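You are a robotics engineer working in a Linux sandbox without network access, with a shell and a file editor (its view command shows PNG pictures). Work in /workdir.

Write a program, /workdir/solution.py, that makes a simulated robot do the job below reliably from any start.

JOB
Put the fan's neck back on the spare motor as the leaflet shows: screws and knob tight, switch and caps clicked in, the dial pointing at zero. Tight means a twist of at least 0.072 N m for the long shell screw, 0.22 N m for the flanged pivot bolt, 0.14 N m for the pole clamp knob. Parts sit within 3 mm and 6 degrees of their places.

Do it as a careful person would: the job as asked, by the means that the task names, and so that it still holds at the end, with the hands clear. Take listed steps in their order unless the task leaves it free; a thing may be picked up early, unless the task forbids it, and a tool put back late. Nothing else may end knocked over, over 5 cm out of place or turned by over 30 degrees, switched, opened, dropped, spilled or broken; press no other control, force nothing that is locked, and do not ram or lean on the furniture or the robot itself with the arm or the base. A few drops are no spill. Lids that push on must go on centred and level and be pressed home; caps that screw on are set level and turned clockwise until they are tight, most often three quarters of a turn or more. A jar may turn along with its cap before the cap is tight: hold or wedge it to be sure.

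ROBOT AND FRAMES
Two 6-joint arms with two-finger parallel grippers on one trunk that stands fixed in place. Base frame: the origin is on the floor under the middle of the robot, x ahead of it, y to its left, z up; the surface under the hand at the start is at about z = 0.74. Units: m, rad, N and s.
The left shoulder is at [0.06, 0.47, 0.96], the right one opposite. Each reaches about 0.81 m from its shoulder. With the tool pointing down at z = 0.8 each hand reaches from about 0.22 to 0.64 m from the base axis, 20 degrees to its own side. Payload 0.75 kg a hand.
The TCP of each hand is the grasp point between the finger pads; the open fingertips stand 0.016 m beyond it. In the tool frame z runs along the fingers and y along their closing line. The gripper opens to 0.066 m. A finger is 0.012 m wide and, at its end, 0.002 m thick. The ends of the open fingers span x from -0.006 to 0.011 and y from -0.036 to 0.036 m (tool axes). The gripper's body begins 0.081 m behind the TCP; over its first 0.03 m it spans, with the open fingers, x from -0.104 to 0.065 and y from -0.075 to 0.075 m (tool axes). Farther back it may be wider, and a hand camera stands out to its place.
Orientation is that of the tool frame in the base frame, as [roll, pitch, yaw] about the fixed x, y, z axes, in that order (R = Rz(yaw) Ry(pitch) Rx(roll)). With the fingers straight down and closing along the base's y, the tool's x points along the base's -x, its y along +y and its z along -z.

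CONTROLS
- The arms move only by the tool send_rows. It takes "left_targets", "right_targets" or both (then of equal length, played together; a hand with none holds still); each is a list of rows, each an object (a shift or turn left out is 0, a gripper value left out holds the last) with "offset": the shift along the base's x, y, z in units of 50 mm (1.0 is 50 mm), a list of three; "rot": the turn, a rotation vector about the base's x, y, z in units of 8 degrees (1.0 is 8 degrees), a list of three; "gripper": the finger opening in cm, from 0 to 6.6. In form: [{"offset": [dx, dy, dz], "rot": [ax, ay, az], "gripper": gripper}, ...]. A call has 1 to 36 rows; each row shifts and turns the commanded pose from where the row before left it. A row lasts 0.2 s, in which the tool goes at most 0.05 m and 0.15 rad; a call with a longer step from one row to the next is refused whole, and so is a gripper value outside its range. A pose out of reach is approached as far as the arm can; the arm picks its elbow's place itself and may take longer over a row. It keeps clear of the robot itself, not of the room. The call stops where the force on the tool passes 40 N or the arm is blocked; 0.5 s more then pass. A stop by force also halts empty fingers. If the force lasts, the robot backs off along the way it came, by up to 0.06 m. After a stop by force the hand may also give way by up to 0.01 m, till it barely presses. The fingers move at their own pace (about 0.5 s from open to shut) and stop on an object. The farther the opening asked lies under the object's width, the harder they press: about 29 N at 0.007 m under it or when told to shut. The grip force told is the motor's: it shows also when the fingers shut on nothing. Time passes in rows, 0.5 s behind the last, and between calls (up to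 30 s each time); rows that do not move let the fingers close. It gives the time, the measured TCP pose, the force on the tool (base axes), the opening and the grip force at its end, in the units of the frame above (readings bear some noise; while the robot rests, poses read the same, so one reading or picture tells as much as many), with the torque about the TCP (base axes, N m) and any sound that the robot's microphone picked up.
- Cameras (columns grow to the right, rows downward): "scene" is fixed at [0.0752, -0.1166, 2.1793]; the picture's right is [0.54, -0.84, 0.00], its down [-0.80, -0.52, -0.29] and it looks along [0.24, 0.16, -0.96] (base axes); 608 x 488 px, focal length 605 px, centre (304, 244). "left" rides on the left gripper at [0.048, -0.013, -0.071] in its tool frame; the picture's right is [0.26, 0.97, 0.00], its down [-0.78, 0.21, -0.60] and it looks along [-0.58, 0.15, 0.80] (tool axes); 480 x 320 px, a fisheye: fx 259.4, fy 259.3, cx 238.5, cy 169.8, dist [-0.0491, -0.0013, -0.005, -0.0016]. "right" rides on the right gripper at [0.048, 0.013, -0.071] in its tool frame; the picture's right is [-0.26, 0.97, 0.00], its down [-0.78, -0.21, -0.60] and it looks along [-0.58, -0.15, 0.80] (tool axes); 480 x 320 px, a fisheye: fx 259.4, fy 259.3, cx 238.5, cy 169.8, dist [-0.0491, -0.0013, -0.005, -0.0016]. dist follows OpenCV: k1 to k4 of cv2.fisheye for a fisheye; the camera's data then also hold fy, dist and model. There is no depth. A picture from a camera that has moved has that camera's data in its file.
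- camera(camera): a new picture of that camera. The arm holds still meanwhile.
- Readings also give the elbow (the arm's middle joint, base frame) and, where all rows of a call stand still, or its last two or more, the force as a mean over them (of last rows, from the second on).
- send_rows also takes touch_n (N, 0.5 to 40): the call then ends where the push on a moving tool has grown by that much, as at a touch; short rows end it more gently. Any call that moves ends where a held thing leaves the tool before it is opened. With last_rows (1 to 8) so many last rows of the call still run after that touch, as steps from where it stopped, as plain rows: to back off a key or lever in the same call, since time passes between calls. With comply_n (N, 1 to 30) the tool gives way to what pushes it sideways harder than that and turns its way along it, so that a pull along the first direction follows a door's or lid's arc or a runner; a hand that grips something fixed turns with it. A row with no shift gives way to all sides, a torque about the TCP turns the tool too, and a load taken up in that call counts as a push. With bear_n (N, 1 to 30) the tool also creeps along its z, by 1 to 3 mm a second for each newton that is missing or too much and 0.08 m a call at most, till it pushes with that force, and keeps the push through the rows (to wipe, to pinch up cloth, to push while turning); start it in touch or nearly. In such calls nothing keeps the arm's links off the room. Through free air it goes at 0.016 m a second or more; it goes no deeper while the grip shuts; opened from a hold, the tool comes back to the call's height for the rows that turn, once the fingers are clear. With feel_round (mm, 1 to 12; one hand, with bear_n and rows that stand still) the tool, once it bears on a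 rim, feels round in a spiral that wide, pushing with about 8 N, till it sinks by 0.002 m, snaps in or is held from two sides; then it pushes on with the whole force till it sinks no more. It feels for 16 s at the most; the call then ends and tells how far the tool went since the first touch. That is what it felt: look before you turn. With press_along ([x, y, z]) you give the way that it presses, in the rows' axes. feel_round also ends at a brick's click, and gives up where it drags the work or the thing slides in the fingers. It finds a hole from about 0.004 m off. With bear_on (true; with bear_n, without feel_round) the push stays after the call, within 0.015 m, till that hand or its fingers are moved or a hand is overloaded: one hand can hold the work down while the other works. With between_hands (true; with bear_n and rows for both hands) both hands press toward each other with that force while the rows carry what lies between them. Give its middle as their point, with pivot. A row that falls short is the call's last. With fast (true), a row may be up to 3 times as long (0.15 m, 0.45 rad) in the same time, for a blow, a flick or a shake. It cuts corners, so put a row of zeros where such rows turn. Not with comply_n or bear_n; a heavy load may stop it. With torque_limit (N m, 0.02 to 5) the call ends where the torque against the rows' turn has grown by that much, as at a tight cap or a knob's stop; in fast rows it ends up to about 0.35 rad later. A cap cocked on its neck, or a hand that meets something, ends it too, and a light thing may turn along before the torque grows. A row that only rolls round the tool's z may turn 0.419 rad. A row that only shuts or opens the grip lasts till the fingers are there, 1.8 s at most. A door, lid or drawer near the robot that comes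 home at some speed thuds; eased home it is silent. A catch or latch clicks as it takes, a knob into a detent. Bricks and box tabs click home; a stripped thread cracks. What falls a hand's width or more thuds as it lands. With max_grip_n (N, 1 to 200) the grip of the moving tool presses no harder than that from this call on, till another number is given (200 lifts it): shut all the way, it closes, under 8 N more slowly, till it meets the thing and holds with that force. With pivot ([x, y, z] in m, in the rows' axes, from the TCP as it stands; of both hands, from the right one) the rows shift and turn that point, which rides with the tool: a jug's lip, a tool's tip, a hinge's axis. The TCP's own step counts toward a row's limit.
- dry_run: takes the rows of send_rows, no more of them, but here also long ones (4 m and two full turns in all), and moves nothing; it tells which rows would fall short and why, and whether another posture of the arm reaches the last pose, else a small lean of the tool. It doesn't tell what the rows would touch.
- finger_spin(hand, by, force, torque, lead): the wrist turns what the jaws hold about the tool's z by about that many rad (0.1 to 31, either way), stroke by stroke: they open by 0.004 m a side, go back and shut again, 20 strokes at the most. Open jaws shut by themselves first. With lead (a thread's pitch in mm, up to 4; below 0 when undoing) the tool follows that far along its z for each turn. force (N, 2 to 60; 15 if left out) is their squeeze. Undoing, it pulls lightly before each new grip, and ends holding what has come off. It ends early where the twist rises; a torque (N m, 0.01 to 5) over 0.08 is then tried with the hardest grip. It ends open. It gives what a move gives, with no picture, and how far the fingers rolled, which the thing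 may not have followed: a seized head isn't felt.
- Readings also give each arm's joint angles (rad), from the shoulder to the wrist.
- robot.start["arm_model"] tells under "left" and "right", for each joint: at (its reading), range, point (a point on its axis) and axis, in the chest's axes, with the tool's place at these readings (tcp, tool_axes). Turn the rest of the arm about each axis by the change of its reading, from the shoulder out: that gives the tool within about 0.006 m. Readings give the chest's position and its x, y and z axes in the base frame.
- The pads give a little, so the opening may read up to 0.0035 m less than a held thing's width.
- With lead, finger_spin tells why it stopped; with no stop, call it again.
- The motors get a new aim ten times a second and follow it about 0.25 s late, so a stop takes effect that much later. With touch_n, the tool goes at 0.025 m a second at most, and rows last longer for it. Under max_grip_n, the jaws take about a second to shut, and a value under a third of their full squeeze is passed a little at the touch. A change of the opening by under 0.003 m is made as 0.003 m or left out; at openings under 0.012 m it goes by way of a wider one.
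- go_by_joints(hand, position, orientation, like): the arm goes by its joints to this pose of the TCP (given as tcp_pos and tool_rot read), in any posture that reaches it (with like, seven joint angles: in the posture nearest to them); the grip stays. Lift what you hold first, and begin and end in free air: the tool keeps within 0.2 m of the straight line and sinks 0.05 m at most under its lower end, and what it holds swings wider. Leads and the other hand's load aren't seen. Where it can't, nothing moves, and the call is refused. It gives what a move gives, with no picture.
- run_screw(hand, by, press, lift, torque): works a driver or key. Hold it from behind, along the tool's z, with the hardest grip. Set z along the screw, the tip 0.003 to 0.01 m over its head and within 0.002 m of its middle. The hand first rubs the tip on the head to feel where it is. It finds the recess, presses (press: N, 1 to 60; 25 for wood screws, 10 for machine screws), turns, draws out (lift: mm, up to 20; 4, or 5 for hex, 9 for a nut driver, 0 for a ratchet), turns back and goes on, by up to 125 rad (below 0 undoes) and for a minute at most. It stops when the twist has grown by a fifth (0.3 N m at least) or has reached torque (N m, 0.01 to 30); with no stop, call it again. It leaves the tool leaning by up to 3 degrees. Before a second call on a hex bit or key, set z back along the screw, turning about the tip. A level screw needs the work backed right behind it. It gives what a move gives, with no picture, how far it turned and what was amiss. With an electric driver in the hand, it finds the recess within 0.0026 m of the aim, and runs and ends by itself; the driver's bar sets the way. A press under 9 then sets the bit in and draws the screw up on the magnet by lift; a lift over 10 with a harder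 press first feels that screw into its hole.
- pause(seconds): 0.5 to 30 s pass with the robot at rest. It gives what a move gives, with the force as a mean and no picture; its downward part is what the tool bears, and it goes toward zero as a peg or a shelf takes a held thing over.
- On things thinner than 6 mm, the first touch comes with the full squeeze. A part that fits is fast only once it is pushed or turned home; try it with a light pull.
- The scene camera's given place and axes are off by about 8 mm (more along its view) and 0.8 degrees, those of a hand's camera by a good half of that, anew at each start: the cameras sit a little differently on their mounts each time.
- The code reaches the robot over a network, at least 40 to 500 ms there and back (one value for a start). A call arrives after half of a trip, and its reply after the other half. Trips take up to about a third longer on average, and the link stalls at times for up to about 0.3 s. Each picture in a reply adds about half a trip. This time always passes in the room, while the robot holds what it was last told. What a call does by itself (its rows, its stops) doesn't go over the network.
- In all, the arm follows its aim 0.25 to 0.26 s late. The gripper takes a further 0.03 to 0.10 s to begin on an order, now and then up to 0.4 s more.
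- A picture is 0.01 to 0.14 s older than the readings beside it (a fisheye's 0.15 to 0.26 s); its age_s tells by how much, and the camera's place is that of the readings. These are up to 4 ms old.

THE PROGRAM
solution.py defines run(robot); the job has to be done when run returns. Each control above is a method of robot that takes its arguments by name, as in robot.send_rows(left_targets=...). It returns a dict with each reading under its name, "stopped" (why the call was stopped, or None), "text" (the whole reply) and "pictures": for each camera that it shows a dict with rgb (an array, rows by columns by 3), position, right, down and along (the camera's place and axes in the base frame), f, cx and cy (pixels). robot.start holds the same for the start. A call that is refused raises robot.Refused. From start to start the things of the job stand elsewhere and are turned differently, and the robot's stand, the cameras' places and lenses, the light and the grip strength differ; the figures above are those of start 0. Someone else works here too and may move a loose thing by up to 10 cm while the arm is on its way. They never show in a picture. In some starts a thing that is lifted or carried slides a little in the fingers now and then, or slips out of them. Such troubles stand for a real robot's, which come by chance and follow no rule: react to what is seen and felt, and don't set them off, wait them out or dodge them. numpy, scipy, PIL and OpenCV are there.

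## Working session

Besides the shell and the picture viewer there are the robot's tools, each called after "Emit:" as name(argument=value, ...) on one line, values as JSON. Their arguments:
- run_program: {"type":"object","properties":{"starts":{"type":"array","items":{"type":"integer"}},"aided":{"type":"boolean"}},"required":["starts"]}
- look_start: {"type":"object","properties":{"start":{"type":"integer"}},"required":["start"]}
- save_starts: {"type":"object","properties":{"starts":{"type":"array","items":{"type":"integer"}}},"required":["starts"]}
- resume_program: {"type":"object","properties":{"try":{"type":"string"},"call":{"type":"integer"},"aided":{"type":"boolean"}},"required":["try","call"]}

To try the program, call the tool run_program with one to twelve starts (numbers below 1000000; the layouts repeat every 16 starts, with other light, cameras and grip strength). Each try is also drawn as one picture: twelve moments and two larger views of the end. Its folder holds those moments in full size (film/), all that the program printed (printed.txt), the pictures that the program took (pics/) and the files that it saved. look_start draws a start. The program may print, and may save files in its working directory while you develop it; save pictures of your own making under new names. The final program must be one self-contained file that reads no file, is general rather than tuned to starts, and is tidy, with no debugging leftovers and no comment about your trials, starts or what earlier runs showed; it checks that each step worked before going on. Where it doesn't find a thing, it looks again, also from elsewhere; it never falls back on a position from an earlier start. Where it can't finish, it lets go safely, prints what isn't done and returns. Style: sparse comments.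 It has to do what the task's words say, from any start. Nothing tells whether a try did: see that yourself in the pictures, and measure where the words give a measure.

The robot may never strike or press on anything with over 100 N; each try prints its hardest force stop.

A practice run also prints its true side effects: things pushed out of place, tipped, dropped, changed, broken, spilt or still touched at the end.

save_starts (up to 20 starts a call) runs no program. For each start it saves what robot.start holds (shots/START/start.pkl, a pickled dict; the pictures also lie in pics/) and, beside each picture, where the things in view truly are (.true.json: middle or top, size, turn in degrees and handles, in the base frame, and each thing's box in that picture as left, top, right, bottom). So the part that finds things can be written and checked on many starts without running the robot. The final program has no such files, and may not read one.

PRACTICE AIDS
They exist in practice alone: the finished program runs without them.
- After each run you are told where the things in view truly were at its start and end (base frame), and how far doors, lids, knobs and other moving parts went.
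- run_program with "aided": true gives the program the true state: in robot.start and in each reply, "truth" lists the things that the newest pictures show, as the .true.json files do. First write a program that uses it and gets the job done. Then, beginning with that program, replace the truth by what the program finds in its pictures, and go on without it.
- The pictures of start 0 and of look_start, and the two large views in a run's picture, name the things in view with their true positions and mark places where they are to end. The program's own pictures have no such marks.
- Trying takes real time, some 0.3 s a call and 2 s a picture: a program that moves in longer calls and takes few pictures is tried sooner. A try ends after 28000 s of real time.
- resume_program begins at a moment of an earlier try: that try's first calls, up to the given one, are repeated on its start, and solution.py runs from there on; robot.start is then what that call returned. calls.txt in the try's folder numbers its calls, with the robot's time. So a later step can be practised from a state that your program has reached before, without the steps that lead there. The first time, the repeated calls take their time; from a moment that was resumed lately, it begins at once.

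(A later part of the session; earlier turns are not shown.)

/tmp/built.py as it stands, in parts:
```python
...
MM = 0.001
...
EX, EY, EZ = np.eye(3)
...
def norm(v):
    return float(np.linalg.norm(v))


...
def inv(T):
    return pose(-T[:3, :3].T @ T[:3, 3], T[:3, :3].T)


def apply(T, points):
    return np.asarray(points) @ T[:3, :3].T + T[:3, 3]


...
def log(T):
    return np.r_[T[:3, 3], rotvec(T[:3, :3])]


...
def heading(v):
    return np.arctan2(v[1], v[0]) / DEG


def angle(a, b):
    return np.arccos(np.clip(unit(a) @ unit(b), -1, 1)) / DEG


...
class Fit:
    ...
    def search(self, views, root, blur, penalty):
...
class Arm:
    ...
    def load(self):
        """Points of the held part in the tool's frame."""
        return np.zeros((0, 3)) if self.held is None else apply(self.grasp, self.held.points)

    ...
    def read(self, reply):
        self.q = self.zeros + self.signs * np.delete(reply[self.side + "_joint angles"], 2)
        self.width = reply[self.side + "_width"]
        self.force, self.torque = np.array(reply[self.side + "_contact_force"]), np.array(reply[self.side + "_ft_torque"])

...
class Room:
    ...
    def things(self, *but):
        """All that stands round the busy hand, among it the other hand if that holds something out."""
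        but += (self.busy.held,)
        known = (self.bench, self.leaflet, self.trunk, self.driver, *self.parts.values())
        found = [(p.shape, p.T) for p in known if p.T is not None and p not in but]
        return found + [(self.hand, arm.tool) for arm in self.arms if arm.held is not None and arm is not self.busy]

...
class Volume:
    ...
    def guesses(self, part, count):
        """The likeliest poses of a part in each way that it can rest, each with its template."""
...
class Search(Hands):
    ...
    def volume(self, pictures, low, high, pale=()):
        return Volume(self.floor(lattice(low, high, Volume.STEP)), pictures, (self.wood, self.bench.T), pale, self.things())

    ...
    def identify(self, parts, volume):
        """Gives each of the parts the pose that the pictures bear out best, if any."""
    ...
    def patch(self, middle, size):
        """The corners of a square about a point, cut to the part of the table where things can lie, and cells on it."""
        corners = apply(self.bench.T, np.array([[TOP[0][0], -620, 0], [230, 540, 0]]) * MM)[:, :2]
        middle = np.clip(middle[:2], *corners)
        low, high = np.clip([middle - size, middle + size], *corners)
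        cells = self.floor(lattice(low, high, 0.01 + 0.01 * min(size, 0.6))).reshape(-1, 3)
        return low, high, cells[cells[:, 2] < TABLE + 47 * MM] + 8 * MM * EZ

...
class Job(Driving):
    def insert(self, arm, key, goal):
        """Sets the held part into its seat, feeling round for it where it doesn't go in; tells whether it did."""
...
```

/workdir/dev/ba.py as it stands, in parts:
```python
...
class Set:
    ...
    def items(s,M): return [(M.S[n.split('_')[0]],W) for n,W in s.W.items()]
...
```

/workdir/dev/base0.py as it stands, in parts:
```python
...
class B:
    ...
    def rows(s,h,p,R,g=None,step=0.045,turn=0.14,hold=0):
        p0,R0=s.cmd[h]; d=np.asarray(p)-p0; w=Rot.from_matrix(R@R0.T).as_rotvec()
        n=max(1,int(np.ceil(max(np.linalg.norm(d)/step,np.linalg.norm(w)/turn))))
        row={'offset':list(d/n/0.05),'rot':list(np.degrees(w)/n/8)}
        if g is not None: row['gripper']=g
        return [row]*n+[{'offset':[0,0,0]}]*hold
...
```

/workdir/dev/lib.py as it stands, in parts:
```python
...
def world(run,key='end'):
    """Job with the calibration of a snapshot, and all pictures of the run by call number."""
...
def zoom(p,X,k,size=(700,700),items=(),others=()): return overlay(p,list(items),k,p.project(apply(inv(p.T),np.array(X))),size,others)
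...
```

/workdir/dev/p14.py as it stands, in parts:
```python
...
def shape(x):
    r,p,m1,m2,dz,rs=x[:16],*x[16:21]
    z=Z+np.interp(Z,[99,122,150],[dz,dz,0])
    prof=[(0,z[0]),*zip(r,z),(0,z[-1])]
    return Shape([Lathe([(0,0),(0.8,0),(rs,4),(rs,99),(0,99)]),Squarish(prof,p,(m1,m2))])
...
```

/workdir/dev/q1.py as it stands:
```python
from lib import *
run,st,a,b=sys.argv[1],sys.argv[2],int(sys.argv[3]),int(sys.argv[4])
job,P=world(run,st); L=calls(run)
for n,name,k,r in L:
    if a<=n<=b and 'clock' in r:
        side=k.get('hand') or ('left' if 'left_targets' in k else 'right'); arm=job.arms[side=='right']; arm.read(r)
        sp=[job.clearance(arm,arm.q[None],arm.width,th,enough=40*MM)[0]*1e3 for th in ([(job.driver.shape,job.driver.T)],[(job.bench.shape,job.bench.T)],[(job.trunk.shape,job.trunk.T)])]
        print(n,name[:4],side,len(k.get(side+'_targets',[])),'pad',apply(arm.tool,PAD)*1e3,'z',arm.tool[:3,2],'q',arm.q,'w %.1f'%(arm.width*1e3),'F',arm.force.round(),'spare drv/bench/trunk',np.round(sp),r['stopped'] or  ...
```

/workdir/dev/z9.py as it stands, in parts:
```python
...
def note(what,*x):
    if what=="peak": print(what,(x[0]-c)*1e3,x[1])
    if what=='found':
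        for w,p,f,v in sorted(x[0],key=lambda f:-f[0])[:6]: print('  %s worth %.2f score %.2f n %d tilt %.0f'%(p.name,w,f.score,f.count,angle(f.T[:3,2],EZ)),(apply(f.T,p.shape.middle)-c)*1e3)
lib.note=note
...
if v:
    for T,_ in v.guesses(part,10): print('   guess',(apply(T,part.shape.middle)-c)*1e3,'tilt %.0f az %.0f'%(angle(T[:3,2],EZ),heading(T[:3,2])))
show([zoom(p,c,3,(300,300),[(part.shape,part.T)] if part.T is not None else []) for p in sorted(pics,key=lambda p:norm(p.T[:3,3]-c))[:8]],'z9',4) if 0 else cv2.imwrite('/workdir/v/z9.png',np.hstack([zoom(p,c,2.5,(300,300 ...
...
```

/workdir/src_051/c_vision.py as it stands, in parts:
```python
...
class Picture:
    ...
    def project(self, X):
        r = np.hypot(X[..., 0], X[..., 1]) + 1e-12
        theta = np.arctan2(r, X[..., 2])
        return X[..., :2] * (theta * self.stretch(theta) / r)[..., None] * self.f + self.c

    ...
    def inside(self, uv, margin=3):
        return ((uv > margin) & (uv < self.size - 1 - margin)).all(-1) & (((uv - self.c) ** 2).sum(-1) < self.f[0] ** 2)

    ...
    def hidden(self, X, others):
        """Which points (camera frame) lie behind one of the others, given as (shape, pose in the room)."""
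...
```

```bash
cd /workdir/dev; export OMP_NUM_THREADS=1 OPENBLAS_NUM_THREADS=1; cat > q3.py <<'E'
import lib
from lib import *
run=sys.argv[1]; X=np.array(eval(sys.argv[2]))*MM
job,P=world(run,'ring'); n=pickle.load(open(f'/workdir/runs/{run}/state_ring.pkl','rb'))['n']; P={k:p for k,p in P.items() if k<=n}
b=job.parts['bolt']; print('believed',apply(inv(job.bench.T)@b.T,b.shape.middle)*1e3,'leaflet',(inv(job.bench.T)@job.leaflet.T)[:3,3]*1e3,heading(job.leaflet.T[:3,0]), list(P))
G=apply(b.T,b.shape.middle); X=apply(job.bench.T,X); rows=[]
for Y in (X,G):
    ims=[]
    for k,p in P.items():
        C=apply(inv(p.T),Y[None])
        if C[0,2]>0.02 and p.inside(p.project(C),10)[0] and not p.hidden(C,job.things(b))[0]: ims.append((norm(C),k,p))
    ims.sort(key=lambda x:x[0]); print([(k,round(d,2)) for d,k,p in ims])
    row=[zoom(p,Y,d*28,(250,250)) for d,k,p in ims[:6]]; row+=[np.zeros((250,250,3),'u1')]*(6-len(row)); rows.append(np.hstack(row))
cv2.imwrite('/workdir/v/q3.png',np.vstack(rows))
E
python q3.py 051_start501 "[-134,-6,17]"; cat ../src/c_vision.py | sed -n 1,110p
```

```text
believed [140.18 513.37   6.9 ] leaflet [250. 370.   0.] 4.21562044617272 [5, 8, 11, 14, 19, 22, 25, 28, 31, 34, 38, 41, 44, 47, 50, 54, 59, 62, 65, 68, 71, 74, 77, 80, 86, 89, 92, 95, 100, 103, 106, 109, 112, 116, 119, 124, 127]
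[(77, 0.16), (80, 0.19), (86, 0.24), (71, 0.24), (119, 0.24), (31, 0.24), (34, 0.3), (14, 0.36), (5, 0.36), (54, 0.38), (11, 0.39), (8, 0.44), (19, 0.47), (25, 0.52), (22, 0.62)]
[(106, 0.17), (109, 0.22), (68, 0.26), (65, 0.42), (8, 0.49), (86, 0.68)]


# ---------------------------------------------------------------- pictures

GAMMA = 2.2
BINS = 8
DRAWS = np.random.default_rng(0).standard_normal((1500, 6))
DRAWS[0] = 0
WIDE_SEARCH = dict(blurs=(8, 4, 2, 1), reaches=(5, 3, 2, 1.5))


def frame_of(data):
    U, _, V = np.linalg.svd(np.array([data["right"], data["down"], data["along"]]).T)
    return pose(data["position"], U @ V)


class Picture:
    """A fisheye picture. T is the camera's pose; blockers are shapes that ride with it."""

    def __init__(self, data):
        self.rgb = np.ascontiguousarray(data["rgb"])
        self.f, self.c, self.k = np.array([data["f"], data["fy"]]), np.array([data["cx"], data["cy"]]), data["dist"]
        self.T = frame_of(data)
        self.light = cv2.GaussianBlur(cv2.LUT(self.rgb, (np.arange(256, dtype="f4") / 255) ** GAMMA), (0, 0), 0.6)
        self.size = np.array(self.rgb.shape[1::-1])
        self.blockers, self.maps = [], {}

    def stretch(self, theta):
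        u, k = np.minimum(theta, 1.35) ** 2, self.k
        return 1 + u * (k[0] + u * (k[1] + u * (k[2] + u * k[3])))

    def project(self, X):
        r = np.hypot(X[..., 0], X[..., 1]) + 1e-12
        theta = np.arctan2(r, X[..., 2])
        return X[..., :2] * (theta * self.stretch(theta) / r)[..., None] * self.f + self.c

    def rays(self, uv):
        m = (np.asarray(uv, float) - self.c) / self.f
        theta = r = np.linalg.norm(m, axis=-1, keepdims=True) + 1e-12
        for _ in range(10):
            theta = r / self.stretch(theta)
        return np.concatenate([m / r * np.sin(theta), np.cos(theta)], -1)

    def inside(self, uv, margin=3):
        return ((uv > margin) & (uv < self.size - 1 - margin)).all(-1) & (((uv - self.c) ** 2).sum(-1) < self.f[0] ** 2)

    def flow(self, X):
        """How the pixels of points move with a twist given in the camera's frame."""
        G = np.stack([self.project(X + e * 1e-6) - self.project(X - e * 1e-6) for e in np.eye(3)], -1) / 2e-6
        return np.concatenate([G, np.cross(X[:, None], G)], -1)

    def edge_map(self, blur):
        """Edge strength, 0 to 255, for each direction of the gradient."""
        if 0 not in self.maps:
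            image = cv2.GaussianBlur(self.rgb.astype("f4"), (0, 0), 0.7)
            gx, gy = cv2.Scharr(image, -1, 1, 0, scale=1 / 32), cv2.Scharr(image, -1, 0, 1, scale=1 / 32)
            ones = np.ones((1, 3), "f4")
            power, phase = cv2.cartToPolar(cv2.transform(gx * gx - gy * gy, ones), cv2.transform(2 * gx * gy, ones))
            strength = power / (power + 20 + 0.7 * cv2.blur(power, (7, 7)))
            turns = np.arange(BINS, dtype="f4") * np.float32(2 * np.pi / BINS)
            self.maps[0] = np.array([(255 * strength * np.maximum(0, np.cos(phase - a)) ** 2).astype("u1") for a in turns])
        if blur not in self.maps:
            disc = cv2.getStructuringElement(cv2.MORPH_ELLIPSE, (2 * blur + 1,) * 2)
            self.maps[blur] = np.array([cv2.GaussianBlur(cv2.dilate(m, disc), (0, 0), 0.8 * blur) for m in self.maps[0]])
        return self.maps[blur]

    def support(self, uv, normals, blur):
        """Edge strength under pixels (..., n, 2) whose edges have the given normals (n, 2)."""
        bins = np.round(np.arctan2(normals[..., 1], normals[..., 0]) * BINS / np.pi).astype(np.int32) % BINS
        u, v = (np.clip(uv[..., i] + 0.5, 0, self.size[i] - 1).astype(np.int32) for i in (0, 1))
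        return self.edge_map(blur).take((bins * self.size[1] + v) * self.size[0] + u)

    def match(self, uv, normals, reach):
        """The offset of the likeliest edge along each normal, and how clear it is."""
        offsets = np.arange(-reach - 1, reach + 1.01, 0.5)
        along = normals[:, None, ::-1] * [1, -1]
        line_ = uv[:, None] + offsets[:, None] * normals[:, None]
        a, b, c = (cv2.remap(self.light, (line_ + s * along).astype("f4"), None, cv2.INTER_CUBIC, borderMode=cv2.BORDER_REPLICATE)
                   for s in (-1, 0, 1))
        mean = (a + b + c) / 3
        change = mean[:, 2:] - mean[:, :-2]
        across, aside = np.linalg.norm(change, axis=-1), np.linalg.norm(c - a, axis=-1)[:, 2:-2] / 2
        shown = np.linalg.norm(change * (np.maximum(mean[:, 1:-1], 0) + 0.003) ** (1 / GAMMA - 1), axis=-1)[:, 1:-1] * 255 / GAMMA
        before, here, after = across[:, :-2], across[:, 1:-1], across[:, 2:]
        merit = ((here > before) & (here >= after) & (here > 2 * aside) & (shown > 3)) * np.sqrt(shown)
        best = np.arange(len(uv)), (merit * np.exp(-0.85 * (offsets[2:-2] / reach) ** 2)).argmax(1)
        bend = np.minimum(before[best] - 2 * here[best] + after[best], -1e-7)
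        clear = (merit[best] > 0) * shown[best] / (shown[best] + 10)
        return np.where(clear > 0, offsets[2:-2][best[1]] + 0.25 * (before[best] - after[best]) / bend, 0), clear

    def hidden(self, X, others):
        """Which points (camera frame) lie behind one of the others, given as (shape, pose in the room)."""
        depth, rays, out = np.linalg.norm(X, axis=1), unit(X), np.zeros(len(X), bool)
        for shape, C in self.blockers + [(s, inv(self.T) @ T) for s, T in others]:
            middle = apply(C, shape.middle)
            nearest = np.clip(rays @ middle, 0, depth)[:, None] * rays
            ids = np.flatnonzero(~out & (((nearest - middle) ** 2).sum(1) < shape.radius ** 2))
            if len(ids):
                out[ids] = shape.hit(inv(C)[:3, 3], rays[ids] @ C[:3, :3]) < depth[ids] - 0.5 * MM
        return out

    def depth_map(self, backdrops, others):
        """How far each pixel sees, or zero where it doesn't end on one of the backdrops."""
        u, v = np.meshgrid(*(np.arange(1.5, n, 4) for n in self.size))
        rays = self.rays(np.stack([u.ravel(), v.ravel()], 1))
        seen = [(s, inv(self.T) @ T) for s, T in backdrops + others] + self.blockers
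        depths = np.array([shape.hit(inv(C)[:3, 3], rays @ C[:3, :3]) for shape, C in seen], "f4")
        depth = depths[:len(backdrops)].min(0)
        depth = np.where(depth < depths.min(0) + 2 * MM, depth, 0).reshape(u.shape)
        depth = cv2.erode(depth, cv2.getStructuringElement(cv2.MORPH_CROSS, (3, 3)))
```

View /workdir/v/q3.png

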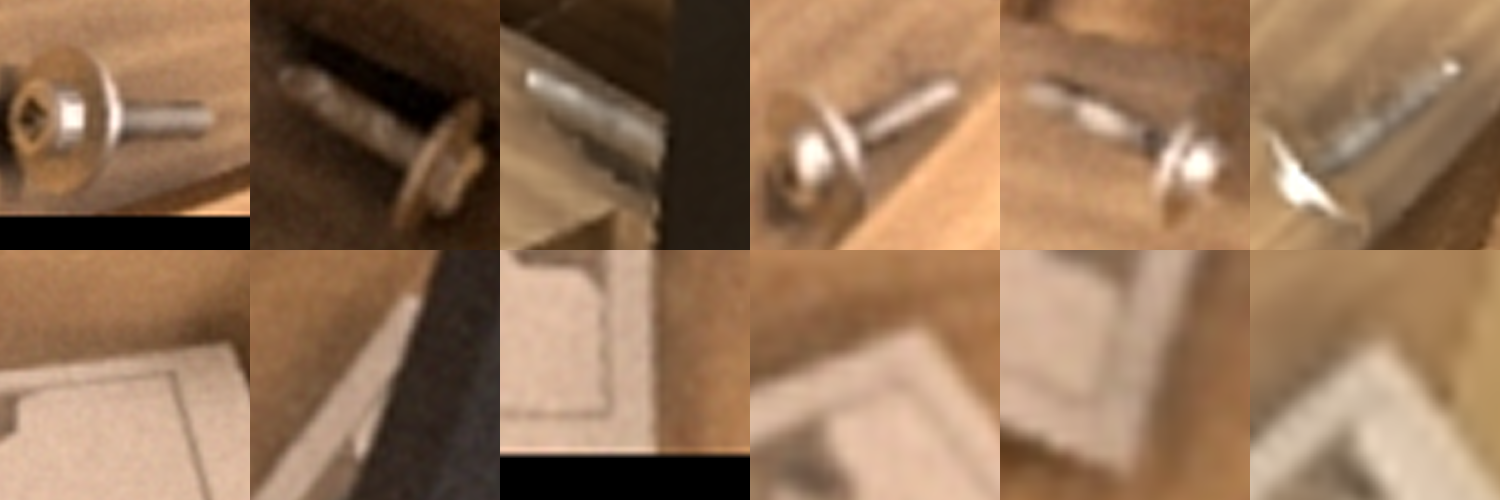

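```bash
cd /workdir/dev; export OMP_NUM_THREADS=1 OPENBLAS_NUM_THREADS=1; cat > q4.py <<'E'
import lib
from lib import *
run=sys.argv[1]; X=np.array(eval(sys.argv[2]))*MM
job,P=world(run,'ring'); n=pickle.load(open(f'/workdir/runs/{run}/state_ring.pkl','rb'))['n']
b=job.parts['bolt']
def note(w,*a):
    if w=='found':
        for worth,p,fit,views in sorted(a[0],key=lambda f:-f[0])[:6]: print('   %.2f score %.2f n %d'%(worth,fit.score,fit.count),(apply(inv(job.bench.T)@fit.T,p.shape.middle)*1e3).round(),'tilt %.0f az %.0f'%(angle(fit.T[:3,2],EZ),heading(fit.T[:3,2])))
    elif w=='leaflet': print(w,a)
lib.note=note
low,high,cells=job.patch(apply(job.bench.T,[-0.08,-0.15,0]),.75)
for last in map(int,sys.argv[3:]):
    Q=[p for k,p in P.items() if k<=last]; b.T=None; print(last); V=job.volume(Q,low,high); job.identify([b],V)
    print('  guesses',[(apply(inv(job.bench.T)@T,b.shape.middle)*1e3).round()[:2].astype(int).tolist() for T,_ in V.guesses(b,27)])
E
python q4.py 051_start501 "[-134,-6,17]" 74 80 103 127; python - <<'E'
import pickle,numpy as np,sys
sys.path.insert(0,'/workdir/dev')
from lib import *
LAY=pickle.load(open('/workdir/cases/layouts.pkl','rb'))
for run in sorted(glob.glob('/workdir/runs/0[45]*/state_ring.pkl')):
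    S=pickle.load(open(run,'rb')); s=int(run.split('start')[1].split('/')[0]); L=inv(S['bench'])@S['leaflet']
    print(s%16,(L[:2,3]*1e3).round().astype(int),round(heading(L[:3,0])),s)
E
```

```text
74
   1.69 score 0.31 n 243 [-134.   -5.   16.] tilt 71 az 78
   0.91 score 0.20 n 182 [-140.    1.   16.] tilt 72 az -16
   0.88 score 0.20 n 166 [183. 116.  15.] tilt 180 az -4
   0.67 score 0.19 n 119 [125. 506.   7.] tilt 71 az 1
   0.64 score 0.19 n 156 [176. 111.   7.] tilt 71 az 34
  guesses [[-135, -6], [-133, -3], [-125, -8], [-143, 2], [223, 128], [225, 123], [215, 126], [228, 113], [173, 136], [178, 126], [178, 146], [178, 138], [-179, -270], [-179, -275], [-186, -268], [-189, -275], [-38, -171], [-43, -176], [-43, -168], [-38, -176], [-59, 344], [-61, 354], [-54, 352], [-61, 347], [-222, 95], [-217, 87], [-222, 92], [-212, 92], [-127, 207], [-132, 207], [-132, 209], [-129, 204], [185, 116], [183, 116], [188, 118], [183, 116], [-21, -274], [-24, -258], [-19, -264], [-24, -271], [137, 523], [142, 503], [147, 508], [127, 508], [146, 436], [151, 436], [149, 441], [154, 438], [185, 3], [185, -2], [187, 1], [192, 13], [187, -52], [187, -39], [185, -37], [-91, 382], [-99, 382], [-94, 387], [-40, 21], [-43, 29], [-43, 12], [142, 483], [139, 486], [144, 483], [147, 486], [159, 383], [154, 386], [151, 383], [156, 393], [-182, 97], [-190, 92], [-190, 97], [-187, 92], [-145, 157], [-145, 157], [-150, 152], [-142, 154], [163, 203], [163, 196], [161, 196], [166, 201], [-122, 294], [-127, 299], [-117, 299], [-127, 297], [212, 36], [212, 23], [210, 23], [210, 16], [-12, 289], [-29, 279], [-7, 296], [-14, 291], [12, -76], [0, -84], [10, -86], [2, -76], [156, 286], [161, 266], [161, 286], [156, 268], [-109, 332], [-106, 334], [-106, 334], [-104, 337], [-135, -8], [220, 121], [-26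, -266], [-185, 95], [156, 378], [151, 433], [-96, 382], [-222, 90], [-41, -176], [-61, 349], [-132, 204], [175, 138], [46, -198], [210, 13], [144, 526], [46, -168], [-122, 297], [183, 116], [187, -39], [-14, 291], [161, 288], [166, 198], [-142, 157], [187, 1], [-179, -275], [-65, 174], [147, 478]]
80
   2.05 score 0.38 n 398 [-134.   -6.   17.] tilt 71 az 76
   0.88 score 0.20 n 166 [183. 116.  15.] tilt 180 az -4
   0.71 score 0.19 n 345 [-140.    1.   16.] tilt 71 az -23
   0.67 score 0.19 n 119 [125. 506.   7.] tilt 71 az 1
   0.64 score 0.19 n 156 [176. 111.   7.] tilt 71 az 34
   0.56 score 0.18 n 123 [-193. -278.    7.] tilt 71 az 171
  guesses [[-179, -270], [-184, -288], [-186, -268], [-189, -275], [223, 128], [225, 123], [215, 126], [228, 113], [173, 136], [178, 126], [178, 146], [178, 138], [-59, 344], [-61, 354], [-54, 352], [-61, 347], [-222, 95], [-217, 87], [-222, 92], [-212, 92], [-127, 207], [-132, 207], [-132, 209], [-129, 204], [185, 116], [183, 116], [188, 118], [183, 116], [-21, -274], [-24, -258], [-19, -264], [-24, -271], [137, 523], [142, 503], [147, 508], [127, 508], [146, 436], [151, 436], [149, 441], [154, 438], [-38, -171], [-33, -171], [-43, -168], [-38, -176], [-43, 24], [-43, 24], [-43, 14], [185, 3], [185, -2], [187, 1], [192, 13], [187, -52], [187, -39], [185, -37], [-143, -1], [-125, -8], [-135, -6], [-133, -6], [-91, 382], [-99, 382], [-94, 387], [-115, 137], [-120, 137], [-117, 139], [-120, 132], [142, 483], [139, 486], [144, 483], [147, 486], [159, 383], [154, 386], [151, 383], [156, 393], [-182, 97], [-190, 92], [-190, 97], [-187, 92], [163, 203], [163, 196], [161, 196], [166, 201], [-122, 294], [-127, 299], [-117, 299], [-127, 297], [212, 36], [212, 23], [210, 23], [210, 16], [-12, 289], [-29, 279], [-7, 296], [-14, 289], [-147, 159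], [-145, 157], [-150, 154], [10, -76], [0, -84], [10, -84], [5, -71], [156, 286], [161, 266], [161, 286], [156, 268], [220, 121], [-26, -266], [-185, 95], [-117, 139], [156, 378], [151, 433], [-96, 382], [-222, 90], [-41, -176], [-61, 349], [-132, 204], [175, 138], [210, 13], [144, 526], [-122, 297], [183, 116], [187, -39], [46, -198], [46, -168], [-14, 291], [161, 288], [166, 198], [-179, -275], [-142, 157], [15, -79], [187, 1], [-65, 174]]
103
   1.02 score 0.18 n 195 [174. 138.   7.] tilt 71 az 102
   0.67 score 0.19 n 119 [125. 506.   7.] tilt 71 az 1
   0.64 score 0.20 n 191 [178. 111.   7.] tilt 72 az 36
   0.57 score 0.17 n 220 [187. 118.   7.] tilt 71 az -161
   0.53 score 0.17 n 109 [-187. -278.    7.] tilt 71 az -152
  guesses [[175, 136], [173, 143], [180, 138], [178, 138], [223, 128], [225, 123], [215, 126], [228, 113], [-184, -270], [-191, -275], [-186, -268], [-186, -273], [-104, -231], [-99, -226], [-101, -228], [-106, -228], [-59, 344], [-61, 354], [-54, 352], [-61, 347], [-38, -173], [-33, -173], [-46, -173], [-38, -178], [-127, 207], [-132, 207], [-132, 209], [-129, 204], [149, 396], [151, 403], [159, 398], [151, 396], [137, 523], [142, 503], [147, 508], [127, 508], [146, 436], [151, 436], [149, 441], [154, 438], [-19, -264], [-21, -271], [-24, -258], [-21, -271], [185, 3], [185, -2], [187, 1], [192, 13], [-89, -363], [-84, -363], [-89, -361], [-84, -361], [-43, 24], [-48, 32], [-43, 14], [151, 358], [151, 363], [159, 351], [161, 346], [-57, 182], [-54, 182], [-57, 179], [-60, 172], [-142, 159], [-142, 162], [-140, 164], [-145, 154], [-222, 95], [-215, 87], [-222, 92], [-215, 90], [-91, 382], [-99, 382], [-94, 387], [142, 483], [139, 486], [144, 483], [147, 486], [-182, 97], [-190, 92], [-190, 97], [-187, 92], [10, -76], [0, -84], [7, -84], [2, -76], [-122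, 294], [-127, 299], [-117, 299], [-127, 297], [185, 116], [185, 116], [190, 116], [185, 113], [212, 36], [212, 23], [210, 23], [210, 16], [-12, 289], [-29, 279], [-7, 296], [-14, 289], [168, 211], [173, 201], [166, 211], [168, 198], [-41, -178], [220, 121], [-185, 95], [-26, -266], [175, 138], [151, 433], [-137, 157], [-96, 382], [-222, 87], [15, -81], [-61, 349], [-104, -226], [-132, 204], [210, 13], [144, 526], [-122, 297], [187, -39], [156, 403], [-27, 274], [168, 246], [-12, 294], [187, 1], [-179, -275], [171, 211], [147, 478], [164, 318], [46, -168]]
127
   1.26 score 0.24 n 104 [140. 513.   7.] tilt 71 az 92
   1.19 score 0.26 n 217 [172. 141.   7.] tilt 71 az -87
   0.94 score 0.19 n 108 [142. 494.   7.] tilt 71 az 83
   0.88 score 0.18 n 203 [144. 475.   7.] tilt 71 az -82
   0.71 score 0.20 n 109 [148. 430.   7.] tilt 71 az 87
   0.57 score 0.21 n 93 [147. 522.  15.] tilt 180 az -77
  guesses [[225, 128], [225, 128], [215, 141], [228, 116], [149, 516], [144, 526], [139, 516], [139, 511], [173, 138], [173, 138], [183, 138], [168, 153], [142, 493], [142, 493], [134, 481], [152, 476], [-181, -270], [-184, -288], [-186, -268], [-186, -273], [146, 426], [146, 428], [136, 423], [156, 416], [152, 473], [152, 468], [142, 471], [144, 468], [-104, -231], [-101, -223], [-101, -228], [-106, -228], [-38, -173], [-33, -173], [-46, -173], [-38, -178], [-59, 344], [-61, 354], [-56, 352], [-61, 347], [-127, 207], [-132, 207], [-132, 209], [-129, 204], [144, 451], [144, 451], [154, 448], [152, 448], [151, 386], [151, 373], [154, 368], [159, 388], [185, 6], [185, -2], [185, -9], [192, 13], [-19, -264], [-24, -271], [-24, -258], [-21, -271], [185, 118], [183, 118], [188, 121], [180, 116], [-89, -363], [-84, -363], [-89, -361], [-84, -361], [-72, -441], [-77, -436], [-74, -436], [-77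, -443], [-142, 159], [-142, 162], [-140, 164], [-145, 154], [-222, 95], [-215, 87], [-222, 92], [-215, 90], [-91, 382], [-99, 382], [-94, 387], [10, -76], [0, -84], [7, -84], [5, -71], [161, 351], [161, 351], [151, 358], [154, 363], [-122, 294], [-127, 299], [-117, 299], [-127, 297], [212, 11], [215, 3], [212, 8], [220, 6], [-185, 95], [-190, 97], [-190, 97], [-187, 92], [-59, 182], [-64, 182], [-60, 177], [-65, 172], [-43, -178], [142, 521], [-185, 95], [220, 118], [-26, -266], [-77, -441], [-137, 157], [175, 141], [220, 141], [-96, 382], [-222, 87], [-104, -226], [-184, -278], [15, -81], [-132, 204], [-61, 349], [-122, 297], [187, -39], [187, 1], [142, 498], [183, 118], [-43, 22], [146, 431], [144, 458], [217, 3], [166, 241], [46, -168]]
0 [190 400] 8 160
1 [154 320] 0 161
2 [256 400] 0 162
3 [154 360] -2 163
4 [262 370] -4 164
6 [196 360] -12 166
7 [196 370] 10 167
8 [166 400] -6 168
9 [220 320] -8 169
12 [148 380] 2 172
13 [232 370] -8 173
5 [256 290] 6 213
10 [160 380] 8 170
11 [250 330] 0 171
14 [208 310] 0 174
15 [256 400] 2 175
0 [196 360] 8 176
12 [148 380] 2 188
13 [226 360] -8 189
5 [262 290] 2 229
7 [196 370] 10 183
8 [166 400] -6 184
9 [220 320] -10 185
10 [160 390] 8 186
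11 [256 330] -2 187
14 [208 310] -2 190
15 [256 400] 2 191
0 [196 360] 8 192
2 [262 370] -2 194
3 [154 360] -2 195
12 [148 380] 0 204
12 [148 380] 0 220
1 [154 340] 0 193
6 [196 370] -12 198
7 [190 400] 10 199
10 [160 390] 8 202
13 [232 360] -10 205
14 [208 320] -2 206
3 [154 360] -2 211
14 [208 310] 0 222
3 [154 350] -2 227
12 [148 380] 2 236
5 [256 330] 4 245
12 [148 380] 2 252
0 [190 400] 8 400
1 [154 340] 0 401
2 [256 340] 0 402
3 [154 360] -2 403
4 [262 380] -4 404
6 [196 370] -12 406
7 [202 350] 12 407
9 [220 320] -10 409
10 [160 390] 8 410
12 [148 380] 0 412
13 [232 360] -8 413
14 [208 320] 0 414
5 [250 370] 4 501
7 [196 390] 10 503
8 [166 370] -6 504
11 [250 330] 0 507
12 [148 380] 0 508
13 [232 360] -8 509
14 [208 310] -2 510
15 [250 400] 4 511
0 [190 400] 8 512
3 [154 370] -2 515
```

```bash
cd /workdir; python - <<'E'
import glob,re
out=[]
for f in sorted(glob.glob('runs/0[45]*/log.txt')):
    L=open(f).read().split('\n')
    for i,l in enumerate(L[:-1]):
        m=re.search(r'gripped.* w ([\d.]+) z ([\d.]+)',l)
        if m and L[i+1].startswith('   s '):
            s=re.findall(r's (-?[\d.]+),(-?[\d.]+),(-?[\d.]+) Fz(-?\d+)',L[i+1])
            if len(s)>2 and float(s[-1][2])>float(s[0][2]):
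                out.append((min(int(x[3]) for x in s),len(s),'drv' if float(m.group(2))>100 else 'w'+m.group(1),f.split('/')[1],'STOP' if 'stopped' in L[i+1] else ''))
for kind in ('drv','w'):
    o=sorted(x for x in out if x[2].startswith(kind)); print(kind,len(o),o[:10],[x[0] for x in o[10::10]],[x[1] for x in o[10::10]])
E
grep -A1 "gripped.*z 11[0-9]" runs/051_start507/log.txt | cut -c1-700 | head; cd dev; export OMP_NUM_THREADS=1 OPENBLAS_NUM_THREADS=1; python q1.py 051_start507 drive_bolt 988 1019 | cut -c1-200
```

```text
drv 110 [(-27, 21, 'drv', '042_start194', 'STOP'), (-24, 17, 'drv', '051_start507', 'STOP'), (-16, 13, 'drv', '040_start166', ''), (-14, 11, 'drv', '051_start504', ''), (-14, 12, 'drv', '043_start227', ''), (-14, 14, 'drv', '041_start179', ''), (-14, 15, 'drv', '041_start171', ''), (-14, 15, 'drv', '042_start195', ''), (-12, 10, 'drv', '043_start199', ''), (-12, 10, 'drv', '051_start510', '')] [-12, -11, -11, -11, -10, -10, -10, -10, -10, -10] [14, 9, 10, 14, 8, 9, 9, 9, 10, 12]
w 136 [(-11, 9, 'w30.4', '041_start176', ''), (-11, 12, 'w30.2', '042_start192', ''), (-10, 8, 'w0.3', '040_start163', ''), (-10, 8, 'w31.2', '050_start406', ''), (-10, 8, 'w7.8', '041_start170', ''), (-10, 8, 'w7.8', '050_start413', ''), (-10, 8, 'w7.9', '043_start205', ''), (-10, 9, 'w7.8', '050_start410', ''), (-10, 9, 'w7.9', '041_start176', ''), (-10, 9, 'w7.9', '043_start202', '')] [-10, -10, -9, -9, -9, -9, -9, -9, -8, -8, -8, -8, -8] [10, 15, 6, 8, 8, 10, 11, 13, 6, 7, 8, 9, 11]
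657 1062s gripped 0.5,-1.4,-1.6 rot -0.3,0.1,-0.2 F -2.4,0.4,-0.1 w 25.6 z 115.2
   s -0.3,-0.7,1.7 Fz-9;   s -0.5,-0.8,3.7 Fz-9;   s -0.3,-0.6,6.7 Fz-10;   s -0.1,-0.2,10.8 Fz-10;   s -0.0,-0.2,14.4 Fz-10;   s -0.7,-1.2,18.7 Fz-10;   s -0.4,-1.3,22.4 Fz-9;   s 0.3,-0.9,29.3 Fz-9;   s 0.0,-0.7,36.2 Fz-10;   s 0.2,-1.1,43.8 Fz-9;   s 0.1,-1.3,52.7 Fz-9;   s 0.6,-1.1,63.6 Fz-10;671 1077s grasp screwdriver n 360 score 0.61 moved -0.0,-0.9,0.3 0.8,-1.2,-0.4 
--
991 1562s gripped 0.7,-0.5,0.2 rot 0.2,0.1,-0.0 F -1.6,0.5,-0.7 w 25.2 z 117.1
   s 0.5,0.1,1.4 Fz-13;   s -0.5,0.9,1.1 Fz-15;   s -0.6,0.6,1.1 Fz-13;   s -0.6,0.6,1.1 Fz-14;   s -0.6,0.6,1.1 Fz-16;   s -1.1,0.4,0.5 Fz-17;   s -0.7,0.5,1.5 Fz-18;   s -0.8,0.4,1.4 Fz-20;   s -0.7,0.5,1.9 Fz-20;   s -0.8,0.3,1.6 Fz-20;   s -1.0,0.2,1.3 Fz-18;   s -1.0,0.1,2.1 Fz-19;   s -1.1,0.1,2.0 Fz-20;   s -0.8,0.3,2.7 Fz-22;   s -0.8,0.3,2.7 Fz-22;   s -1.0,0.2,3.4 Fz-24;   s -1.0,0.2,3.4 Fz-24;1009 1581s TEXT stopped (right hand): the force on the tool passed its limit at 40 N (the readings are from after the stop); the commanded pose is now the measured one
988 send right 5 pad [532.86 -71.66 854.08] z [-0.13  0.93 -0.35] q [ 0.38 -0.5   1.13  1.43  1.12  1.  ] w 46.0 F [-11.  -5.   4.] spare drv/bench/trunk [ 7. 37. 40.] 
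989 go_b right 0 pad [535.03 -70.72 853.81] z [-0.13  0.93 -0.35] q [ 0.38 -0.49  1.12  1.43  1.12  1.  ] w 46.0 F [-13.  -5.   4.] spare drv/bench/trunk [ 9. 36. 40.] 
990 go_b right 0 pad [533.76 -70.34 855.39] z [-0.14  0.93 -0.34] q [ 0.38 -0.49  1.12  1.43  1.13  1.  ] w 46.0 F [1. 2. 0.] spare drv/bench/trunk [ 8. 38. 40.] 
991 send right 1 pad [535.11 -71.11 855.49] z [-0.13  0.93 -0.34] q [ 0.38 -0.49  1.12  1.43  1.12  1.  ] w 25.2 F [-2.  0. -1.] spare drv/bench/trunk [-1. 38. 40.] 
992 go_b right 0 pad [535.57 -70.98 856.89] z [-0.13  0.93 -0.34] q [ 0.38 -0.49  1.12  1.43  1.12  1.  ] w 25.2 F [ 15.   8. -13.] spare drv/bench/trunk [-1. 39. 40.] 
993 go_b right 0 pad [534.59 -70.22 856.58] z [-0.13  0.93 -0.34] q [ 0.38 -0.49  1.12  1.43  1.12  1.01] w 25.2 F [ 21.  11. -15.] spare drv/bench/trunk [-2. 39. 40.] 
994 go_b right 0 pad [534.51 -70.49 856.59] z [-0.13  0.93 -0.34] q [ 0.38 -0.49  1.12  1.43  1.12  1.01] w 25.2 F [ 16.  10. -13.] spare drv/bench/trunk [-2. 39. 40.] 
995 go_b right 0 pad [534.51 -70.49 856.59] z [-0.13  0.93 -0.34] q [ 0.38 -0.49  1.12  1.43  1.12  1.01] w 25.2 F [ 22.  13. -14.] spare drv/bench/trunk [-2. 39. 40.] 
996 go_b right 0 pad [534.51 -70.49 856.59] z [-0.13  0.93 -0.34] q [ 0.38 -0.49  1.12  1.43  1.12  1.01] w 25.2 F [ 21.  13. -16.] spare drv/bench/trunk [-2. 39. 40.] 
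997 go_b right 0 pad [534.06 -70.69 856.  ] z [-0.13  0.93 -0.34] q [ 0.38 -0.49  1.12  1.43  1.12  1.01] w 25.2 F [ 28.  16. -17.] spare drv/bench/trunk [-2. 38. 40.] 
998 go_b right 0 pad [534.44 -70.61 857.03] z [-0.13  0.93 -0.34] q [ 0.38 -0.49  1.12  1.43  1.12  1.01] w 25.2 F [ 19.  13. -18.] spare drv/bench/trunk [-2. 40. 40.] 
999 go_b right 0 pad [534.35 -70.68 856.87] z [-0.13  0.93 -0.34] q [ 0.38 -0.49  1.12  1.43  1.12  1.01] w 25.2 F [ 19.  13. -20.] spare drv/bench/trunk [-2. 39. 40.] 
1000 go_b right 0 pad [534.45 -70.64 857.43] z [-0.13  0.93 -0.34] q [ 0.38 -0.5   1.12  1.43  1.12  1.01] w 25.2 F [ 16.  13. -20.] spare drv/bench/trunk [-2. 40. 40.] 
1001 go_b right 0 pad [534.27 -70.78 857.12] z [-0.13  0.93 -0.35] q [ 0.38 -0.5   1.12  1.43  1.12  1.01] w 25.2 F [ 12.  13. -20.] spare drv/bench/trunk [-2. 40. 40.] 
1002 go_b right 0 pad [534.08 -70.92 856.81] z [-0.13  0.93 -0.35] q [ 0.38 -0.5   1.12  1.42  1.12  1.01] w 25.2 F [ 11.  11. -18.] spare drv/bench/trunk [-2. 39. 40.] 
1003 go_b right 0 pad [534.08 -70.98 857.62] z [-0.13  0.93 -0.35] q [ 0.38 -0.5   1.12  1.42  1.12  1.02] w 25.2 F [  9.  12. -19.] spare drv/bench/trunk [-2. 40. 40.] 
1004 go_b right 0 pad [534.   -71.05 857.46] z [-0.13  0.93 -0.35] q [ 0.38 -0.5   1.12  1.42  1.12  1.02] w 25.2 F [ 11.  12. -20.] spare drv/bench/trunk [-2. 40. 40.] 
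1005 go_b right 0 pad [534.27 -70.84 858.15] z [-0.13  0.93 -0.35] q [ 0.38 -0.5   1.12  1.42  1.12  1.02] w 25.2 F [ 17.  15. -22.] spare drv/bench/trunk [-2. 40. 40.] 
1006 go_b right 0 pad [534.27 -70.84 858.15] z [-0.13  0.93 -0.35] q [ 0.38 -0.5   1.12  1.42  1.12  1.02] w 25.2 F [ 20.  18. -22.] spare drv/bench/trunk [-2. 40. 40.] 
1007 go_b right 0 pad [534.09 -70.89 858.85] z [-0.13  0.93 -0.35] q [ 0.38 -0.5   1.12  1.42  1.12  1.02] w 25.2 F [ 24.  19. -24.] spare drv/bench/trunk [-2. 40. 40.] 
1008 go_b right 0 pad [534.09 -70.89 858.85] z [-0.13  0.93 -0.35] q [ 0.38 -0.5   1.12  1.42  1.12  1.02] w 25.2 F [ 21.  18. -24.] spare drv/bench/trunk [-2. 40. 40.] 
1009 go_b right 0 pad [535.08 -70.53 859.35] z [-0.13  0.93 -0.34] q [ 0.38 -0.5   1.12  1.43  1.12  1.02] w 25.2 F [ 4.  3. -2.] spare drv/bench/trunk [-1. 40. 40.] stopped (right hand): the force on
1010 go_b right 0 pad [535.31 -70.59 859.44] z [-0.13  0.93 -0.35] q [ 0.38 -0.5   1.12  1.42  1.12  1.03] w 25.2 F [-2. -1. -1.] spare drv/bench/trunk [-1. 40. 40.] 
1011 go_b right 0 pad [535.42 -70.43 863.29] z [-0.13  0.93 -0.35] q [ 0.38 -0.51  1.12  1.42  1.12  1.04] w 25.2 F [  5.   2. -10.] spare drv/bench/trunk [-1. 40. 40.] 
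1012 go_b right 0 pad [535.2  -69.94 864.82] z [-0.13  0.93 -0.35] q [ 0.38 -0.51  1.12  1.42  1.12  1.04] w 25.2 F [ 11.   4. -12.] spare drv/bench/trunk [-1. 40. 40.] 
1013 go_b right 0 pad [535.37 -69.86 865.95] z [-0.13  0.93 -0.35] q [ 0.38 -0.51  1.12  1.42  1.12  1.04] w 25.2 F [  7.   3. -11.] spare drv/bench/trunk [-1. 40. 40.] 
1014 go_b right 0 pad [535.55 -69.86 867.9 ] z [-0.13  0.93 -0.35] q [ 0.38 -0.52  1.12  1.42  1.12  1.04] w 25.2 F [  6.   2. -11.] spare drv/bench/trunk [-2. 40. 40.] 
1015 go_b right 0 pad [535.46 -69.96 868.14] z [-0.13  0.93 -0.35] q [ 0.38 -0.52  1.12  1.42  1.12  1.05] w 25.2 F [ 12.   4. -12.] spare drv/bench/trunk [-2. 40. 40.] 
1016 go_b right 0 pad [535.79 -69.67 870.83] z [-0.13  0.93 -0.34] q [ 0.38 -0.52  1.12  1.42  1.12  1.05] w 25.2 F [ 10.   4. -11.] spare drv/bench/trunk [-3. 40. 40.] 
1017 send right 13 pad [276.74  27.63 918.96] z [-0.54  0.77 -0.34] q [ 0.81 -0.8   1.48  1.43  1.14  0.95] w 25.6 F [ 1. -1.  4.] spare drv/bench/trunk [40. 40. 40.] 
1018 go_b right 0 pad [277.28  26.76 916.44] z [-0.54  0.77 -0.34] q [ 0.81 -0.79  1.48  1.43  1.14  0.96] w 25.6 F [-8. -5.  3.] spare drv/bench/trunk [40. 40. 40.] 
```

```bash
cd /workdir; sed -n 1,75p src/a_geom.py; grep -n "class Squarish" -A28 src/a_geom.py; grep -n "class Lathe" -A22 src/a_geom.py; cat dev/smoke.py
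```

```text
"""Puts the fan's neck back on the spare motor.

The hand cameras find things by laying the edges of their shapes on the pictures, and the cradle serves to calibrate the arms.
Each part is taken, set down and taken afresh where no grip reaches its seat, measured in the fingers, and felt into its place.
Fasteners are run in with the fingers; the screws and the bolt are then tightened with the screwdriver.
"""
import collections
import contextlib
import copy
import functools
import itertools

import cv2
import numpy as np
from scipy import ndimage
from scipy.spatial import ConvexHull

MM = 0.001
DEG = np.pi / 180
TABLE = 0.74
EX, EY, EZ = np.eye(3)


# ---------------------------------------------------------------- poses

def norm(v):
    return float(np.linalg.norm(v))


def unit(v):
    v = np.asarray(v, float)
    return v / (np.linalg.norm(v, axis=-1, keepdims=True) + 1e-12)


def rot(w):
    return cv2.Rodrigues(np.asarray(w, float))[0]


def rotvec(R):
    w = np.array([R[2, 1] - R[1, 2], R[0, 2] - R[2, 0], R[1, 0] - R[0, 1]]) / 2
    s, c = norm(w), (np.trace(R) - 1) / 2
    if s < 1e-4:
        return w if c > 0 else cv2.Rodrigues(np.ascontiguousarray(R))[0].ravel()
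    return w * np.arctan2(s, c) / s


def pose(p=(0, 0, 0), R=None):
    T = np.eye(4)
    T[:3, 3] = p
    if R is not None:
        T[:3, :3] = R
    return T


def shift(x=0.0, y=0.0, z=0.0):
    """A translation given in millimetres."""
    return pose(np.array([x, y, z]) * MM)


def turn(axis, degrees):
    return pose(R=rot(np.asarray(axis) * degrees * DEG))


def inv(T):
    return pose(-T[:3, :3].T @ T[:3, 3], T[:3, :3].T)


def apply(T, points):
    return np.asarray(points) @ T[:3, :3].T + T[:3, 3]


def exp(x):
    return pose(x[:3], rot(x[3:6]))


256:class Squarish(Lathe):
257-    """A lathe with rounded squares for sections, and lines drawn round it at some heights."""
258-
259-    def __init__(self, profile, power, lines):
260-        super().__init__(profile)
261-        a = np.linspace(0, 2 * np.pi, 97)
262-        section = np.stack([np.cos(a), np.sin(a), 0 * a], 1)
263-        section /= np.linalg.norm(section, power, axis=1, keepdims=True)
264-        r, _, z = np.vstack([line([a[0], 0, a[1]], [b[0], 0, b[1]]) for a, b in zip(profile, profile[1:])])[:, :3].T
265-        self.power, self.skin = power, r[:, None, None] * section + z[:, None, None] * EZ
266-        self.normals = unit(np.cross(*np.gradient(ndimage.gaussian_filter1d(self.skin, 1, 0), axis=(0, 1))))
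267-        self.lines = [outline((np.interp(h * MM, z, r) * section[1:] / MM + h * EZ)) for h in lines]
268-
269-    def inner_distance(self, x, y, z):
270-        return super().inner_distance((np.abs(x) ** self.power + np.abs(y) ** self.power) ** (1 / self.power), 0, z)
271-
272-    def edges(self, eye):
273-        found = list(self.lines)
274-        grid = np.dstack([self.skin, self.normals, (self.normals * (self.skin - eye)).sum(-1)])
275-        for a, b in ((grid[:-1], grid[1:]), (grid[:, :-1], grid[:, 1:])):
276-            for sign in (1, -1):
277-                rim = (sign * a[..., 6] < 0) & (sign * b[..., 6] > 0)
278-                at = a[rim] + (b - a)[rim] * a[rim][:, 6:] / (a - b)[rim][:, 6:]
279-                found.append(np.hstack([at[:, :3], unit(np.cross(at[:, 3:6], at[:, :3] - eye))]))
280-        return np.vstack(found)
281-
282-
283-def tube(outer, z0, z1, inner=0.0, place=None, drawn=True):
284-    return Lathe([(inner, z0), (outer, z0), (outer, z1), (inner, z1)], place, drawn=drawn)
179:class Lathe:
180-    """A closed (radius, height) profile turned about z; half keeps only the side with that sign of x."""
181-
182-    CELL = 0.1
183-
184-    def __init__(self, profile, place=None, half=0, drawn=True):
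185-        P = np.array(profile, float)
186-        self.place = np.eye(4) if place is None else place
187-        self.back, self.half, self.drawn = inv(self.place), half, drawn
188-        r, low, high = P[:, 0].max(), P[:, 1].min(), P[:, 1].max()
189-        self.bound = box((-r * (half <= 0), r * (half >= 0)), 2 * r, (low, high), False)
190-        self.corners = apply(self.place, self.bound.corners)
191-        self.low = low - 1
192-        solid = np.zeros((int((high - low + 2) / self.CELL), int((r + 1) / self.CELL)), np.uint8)
193-        cv2.fillPoly(solid, [np.round((P - [0, self.low]) / self.CELL).astype(np.int32)], 1)
194-        outer, inner = (cv2.distanceTransform(m, cv2.DIST_L2, 5) for m in (1 - solid, solid))
195-        self.field = (outer - inner + solid) * self.CELL * MM
196-        creases, bends, walls = [np.zeros((0, 6))], [np.zeros((0, 10))], []
197-        for a, b, c in zip(np.roll(P, 1, 0), P, np.roll(P, -1, 0)):
198-            if b[0] > 0 and angle(b - a, c - b) > 32:
199-                creases.append(circle(*b))
200-            elif b[0] > 0:
201-                ring = circle(*b)
import lib,traceback
from lib import *
job,P=world('034_start78','screw2'); d=[r for n,name,k,r in calls('034_start69') if name=='camera'][-1]['pictures']['left']; N=[0]
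class R(Stub):
    def camera(s,camera): return {'pictures':{camera:d}}
    def send_rows(s,**k):
        for side in('left','right'):
            for r in k.get(side+'_targets',[]):
                if 'gripper' in r: job.arms[side=='right'].width=max(r['gripper']/100,W[0])
    def go_by_joints(s,**k): pass
W=[.008]
def mv(a,aim,reply,mend=True): a.aim=aim; a.q=aim-(a.aim_for(aim,a.way)-aim); a.force=np.zeros(3); N[0]+=1
Arm.moved=mv; job.robot=R(job.robot.start)
for a in job.arms: a.robot=job.robot; a.q=job.parked(a); a.aim=a.q; a.held=None
class F: score=.5; count=100
job.refine=lambda *a,**k:F; job.check_grasp=lambda *a:None; job.sight_bench=lambda p:None
job.seated=lambda *a:True
for w,f in ((.008,lambda:job.mount('screw2')),(.008,lambda:job.twirl('screw2')),(.027,lambda:job.drive('screw2')),(.027,job.stow_driver),(.02,lambda:job.mount('washer')),(.02,lambda:job.drive('bolt')),(.02,job.clear_hands),(.03,lambda:job.twirl('knob'))):
    W[0]=w; n=N[0]
    try: print(f(),N[0]-n)
    except Trouble as e: print('Trouble',e,N[0]-n)
```

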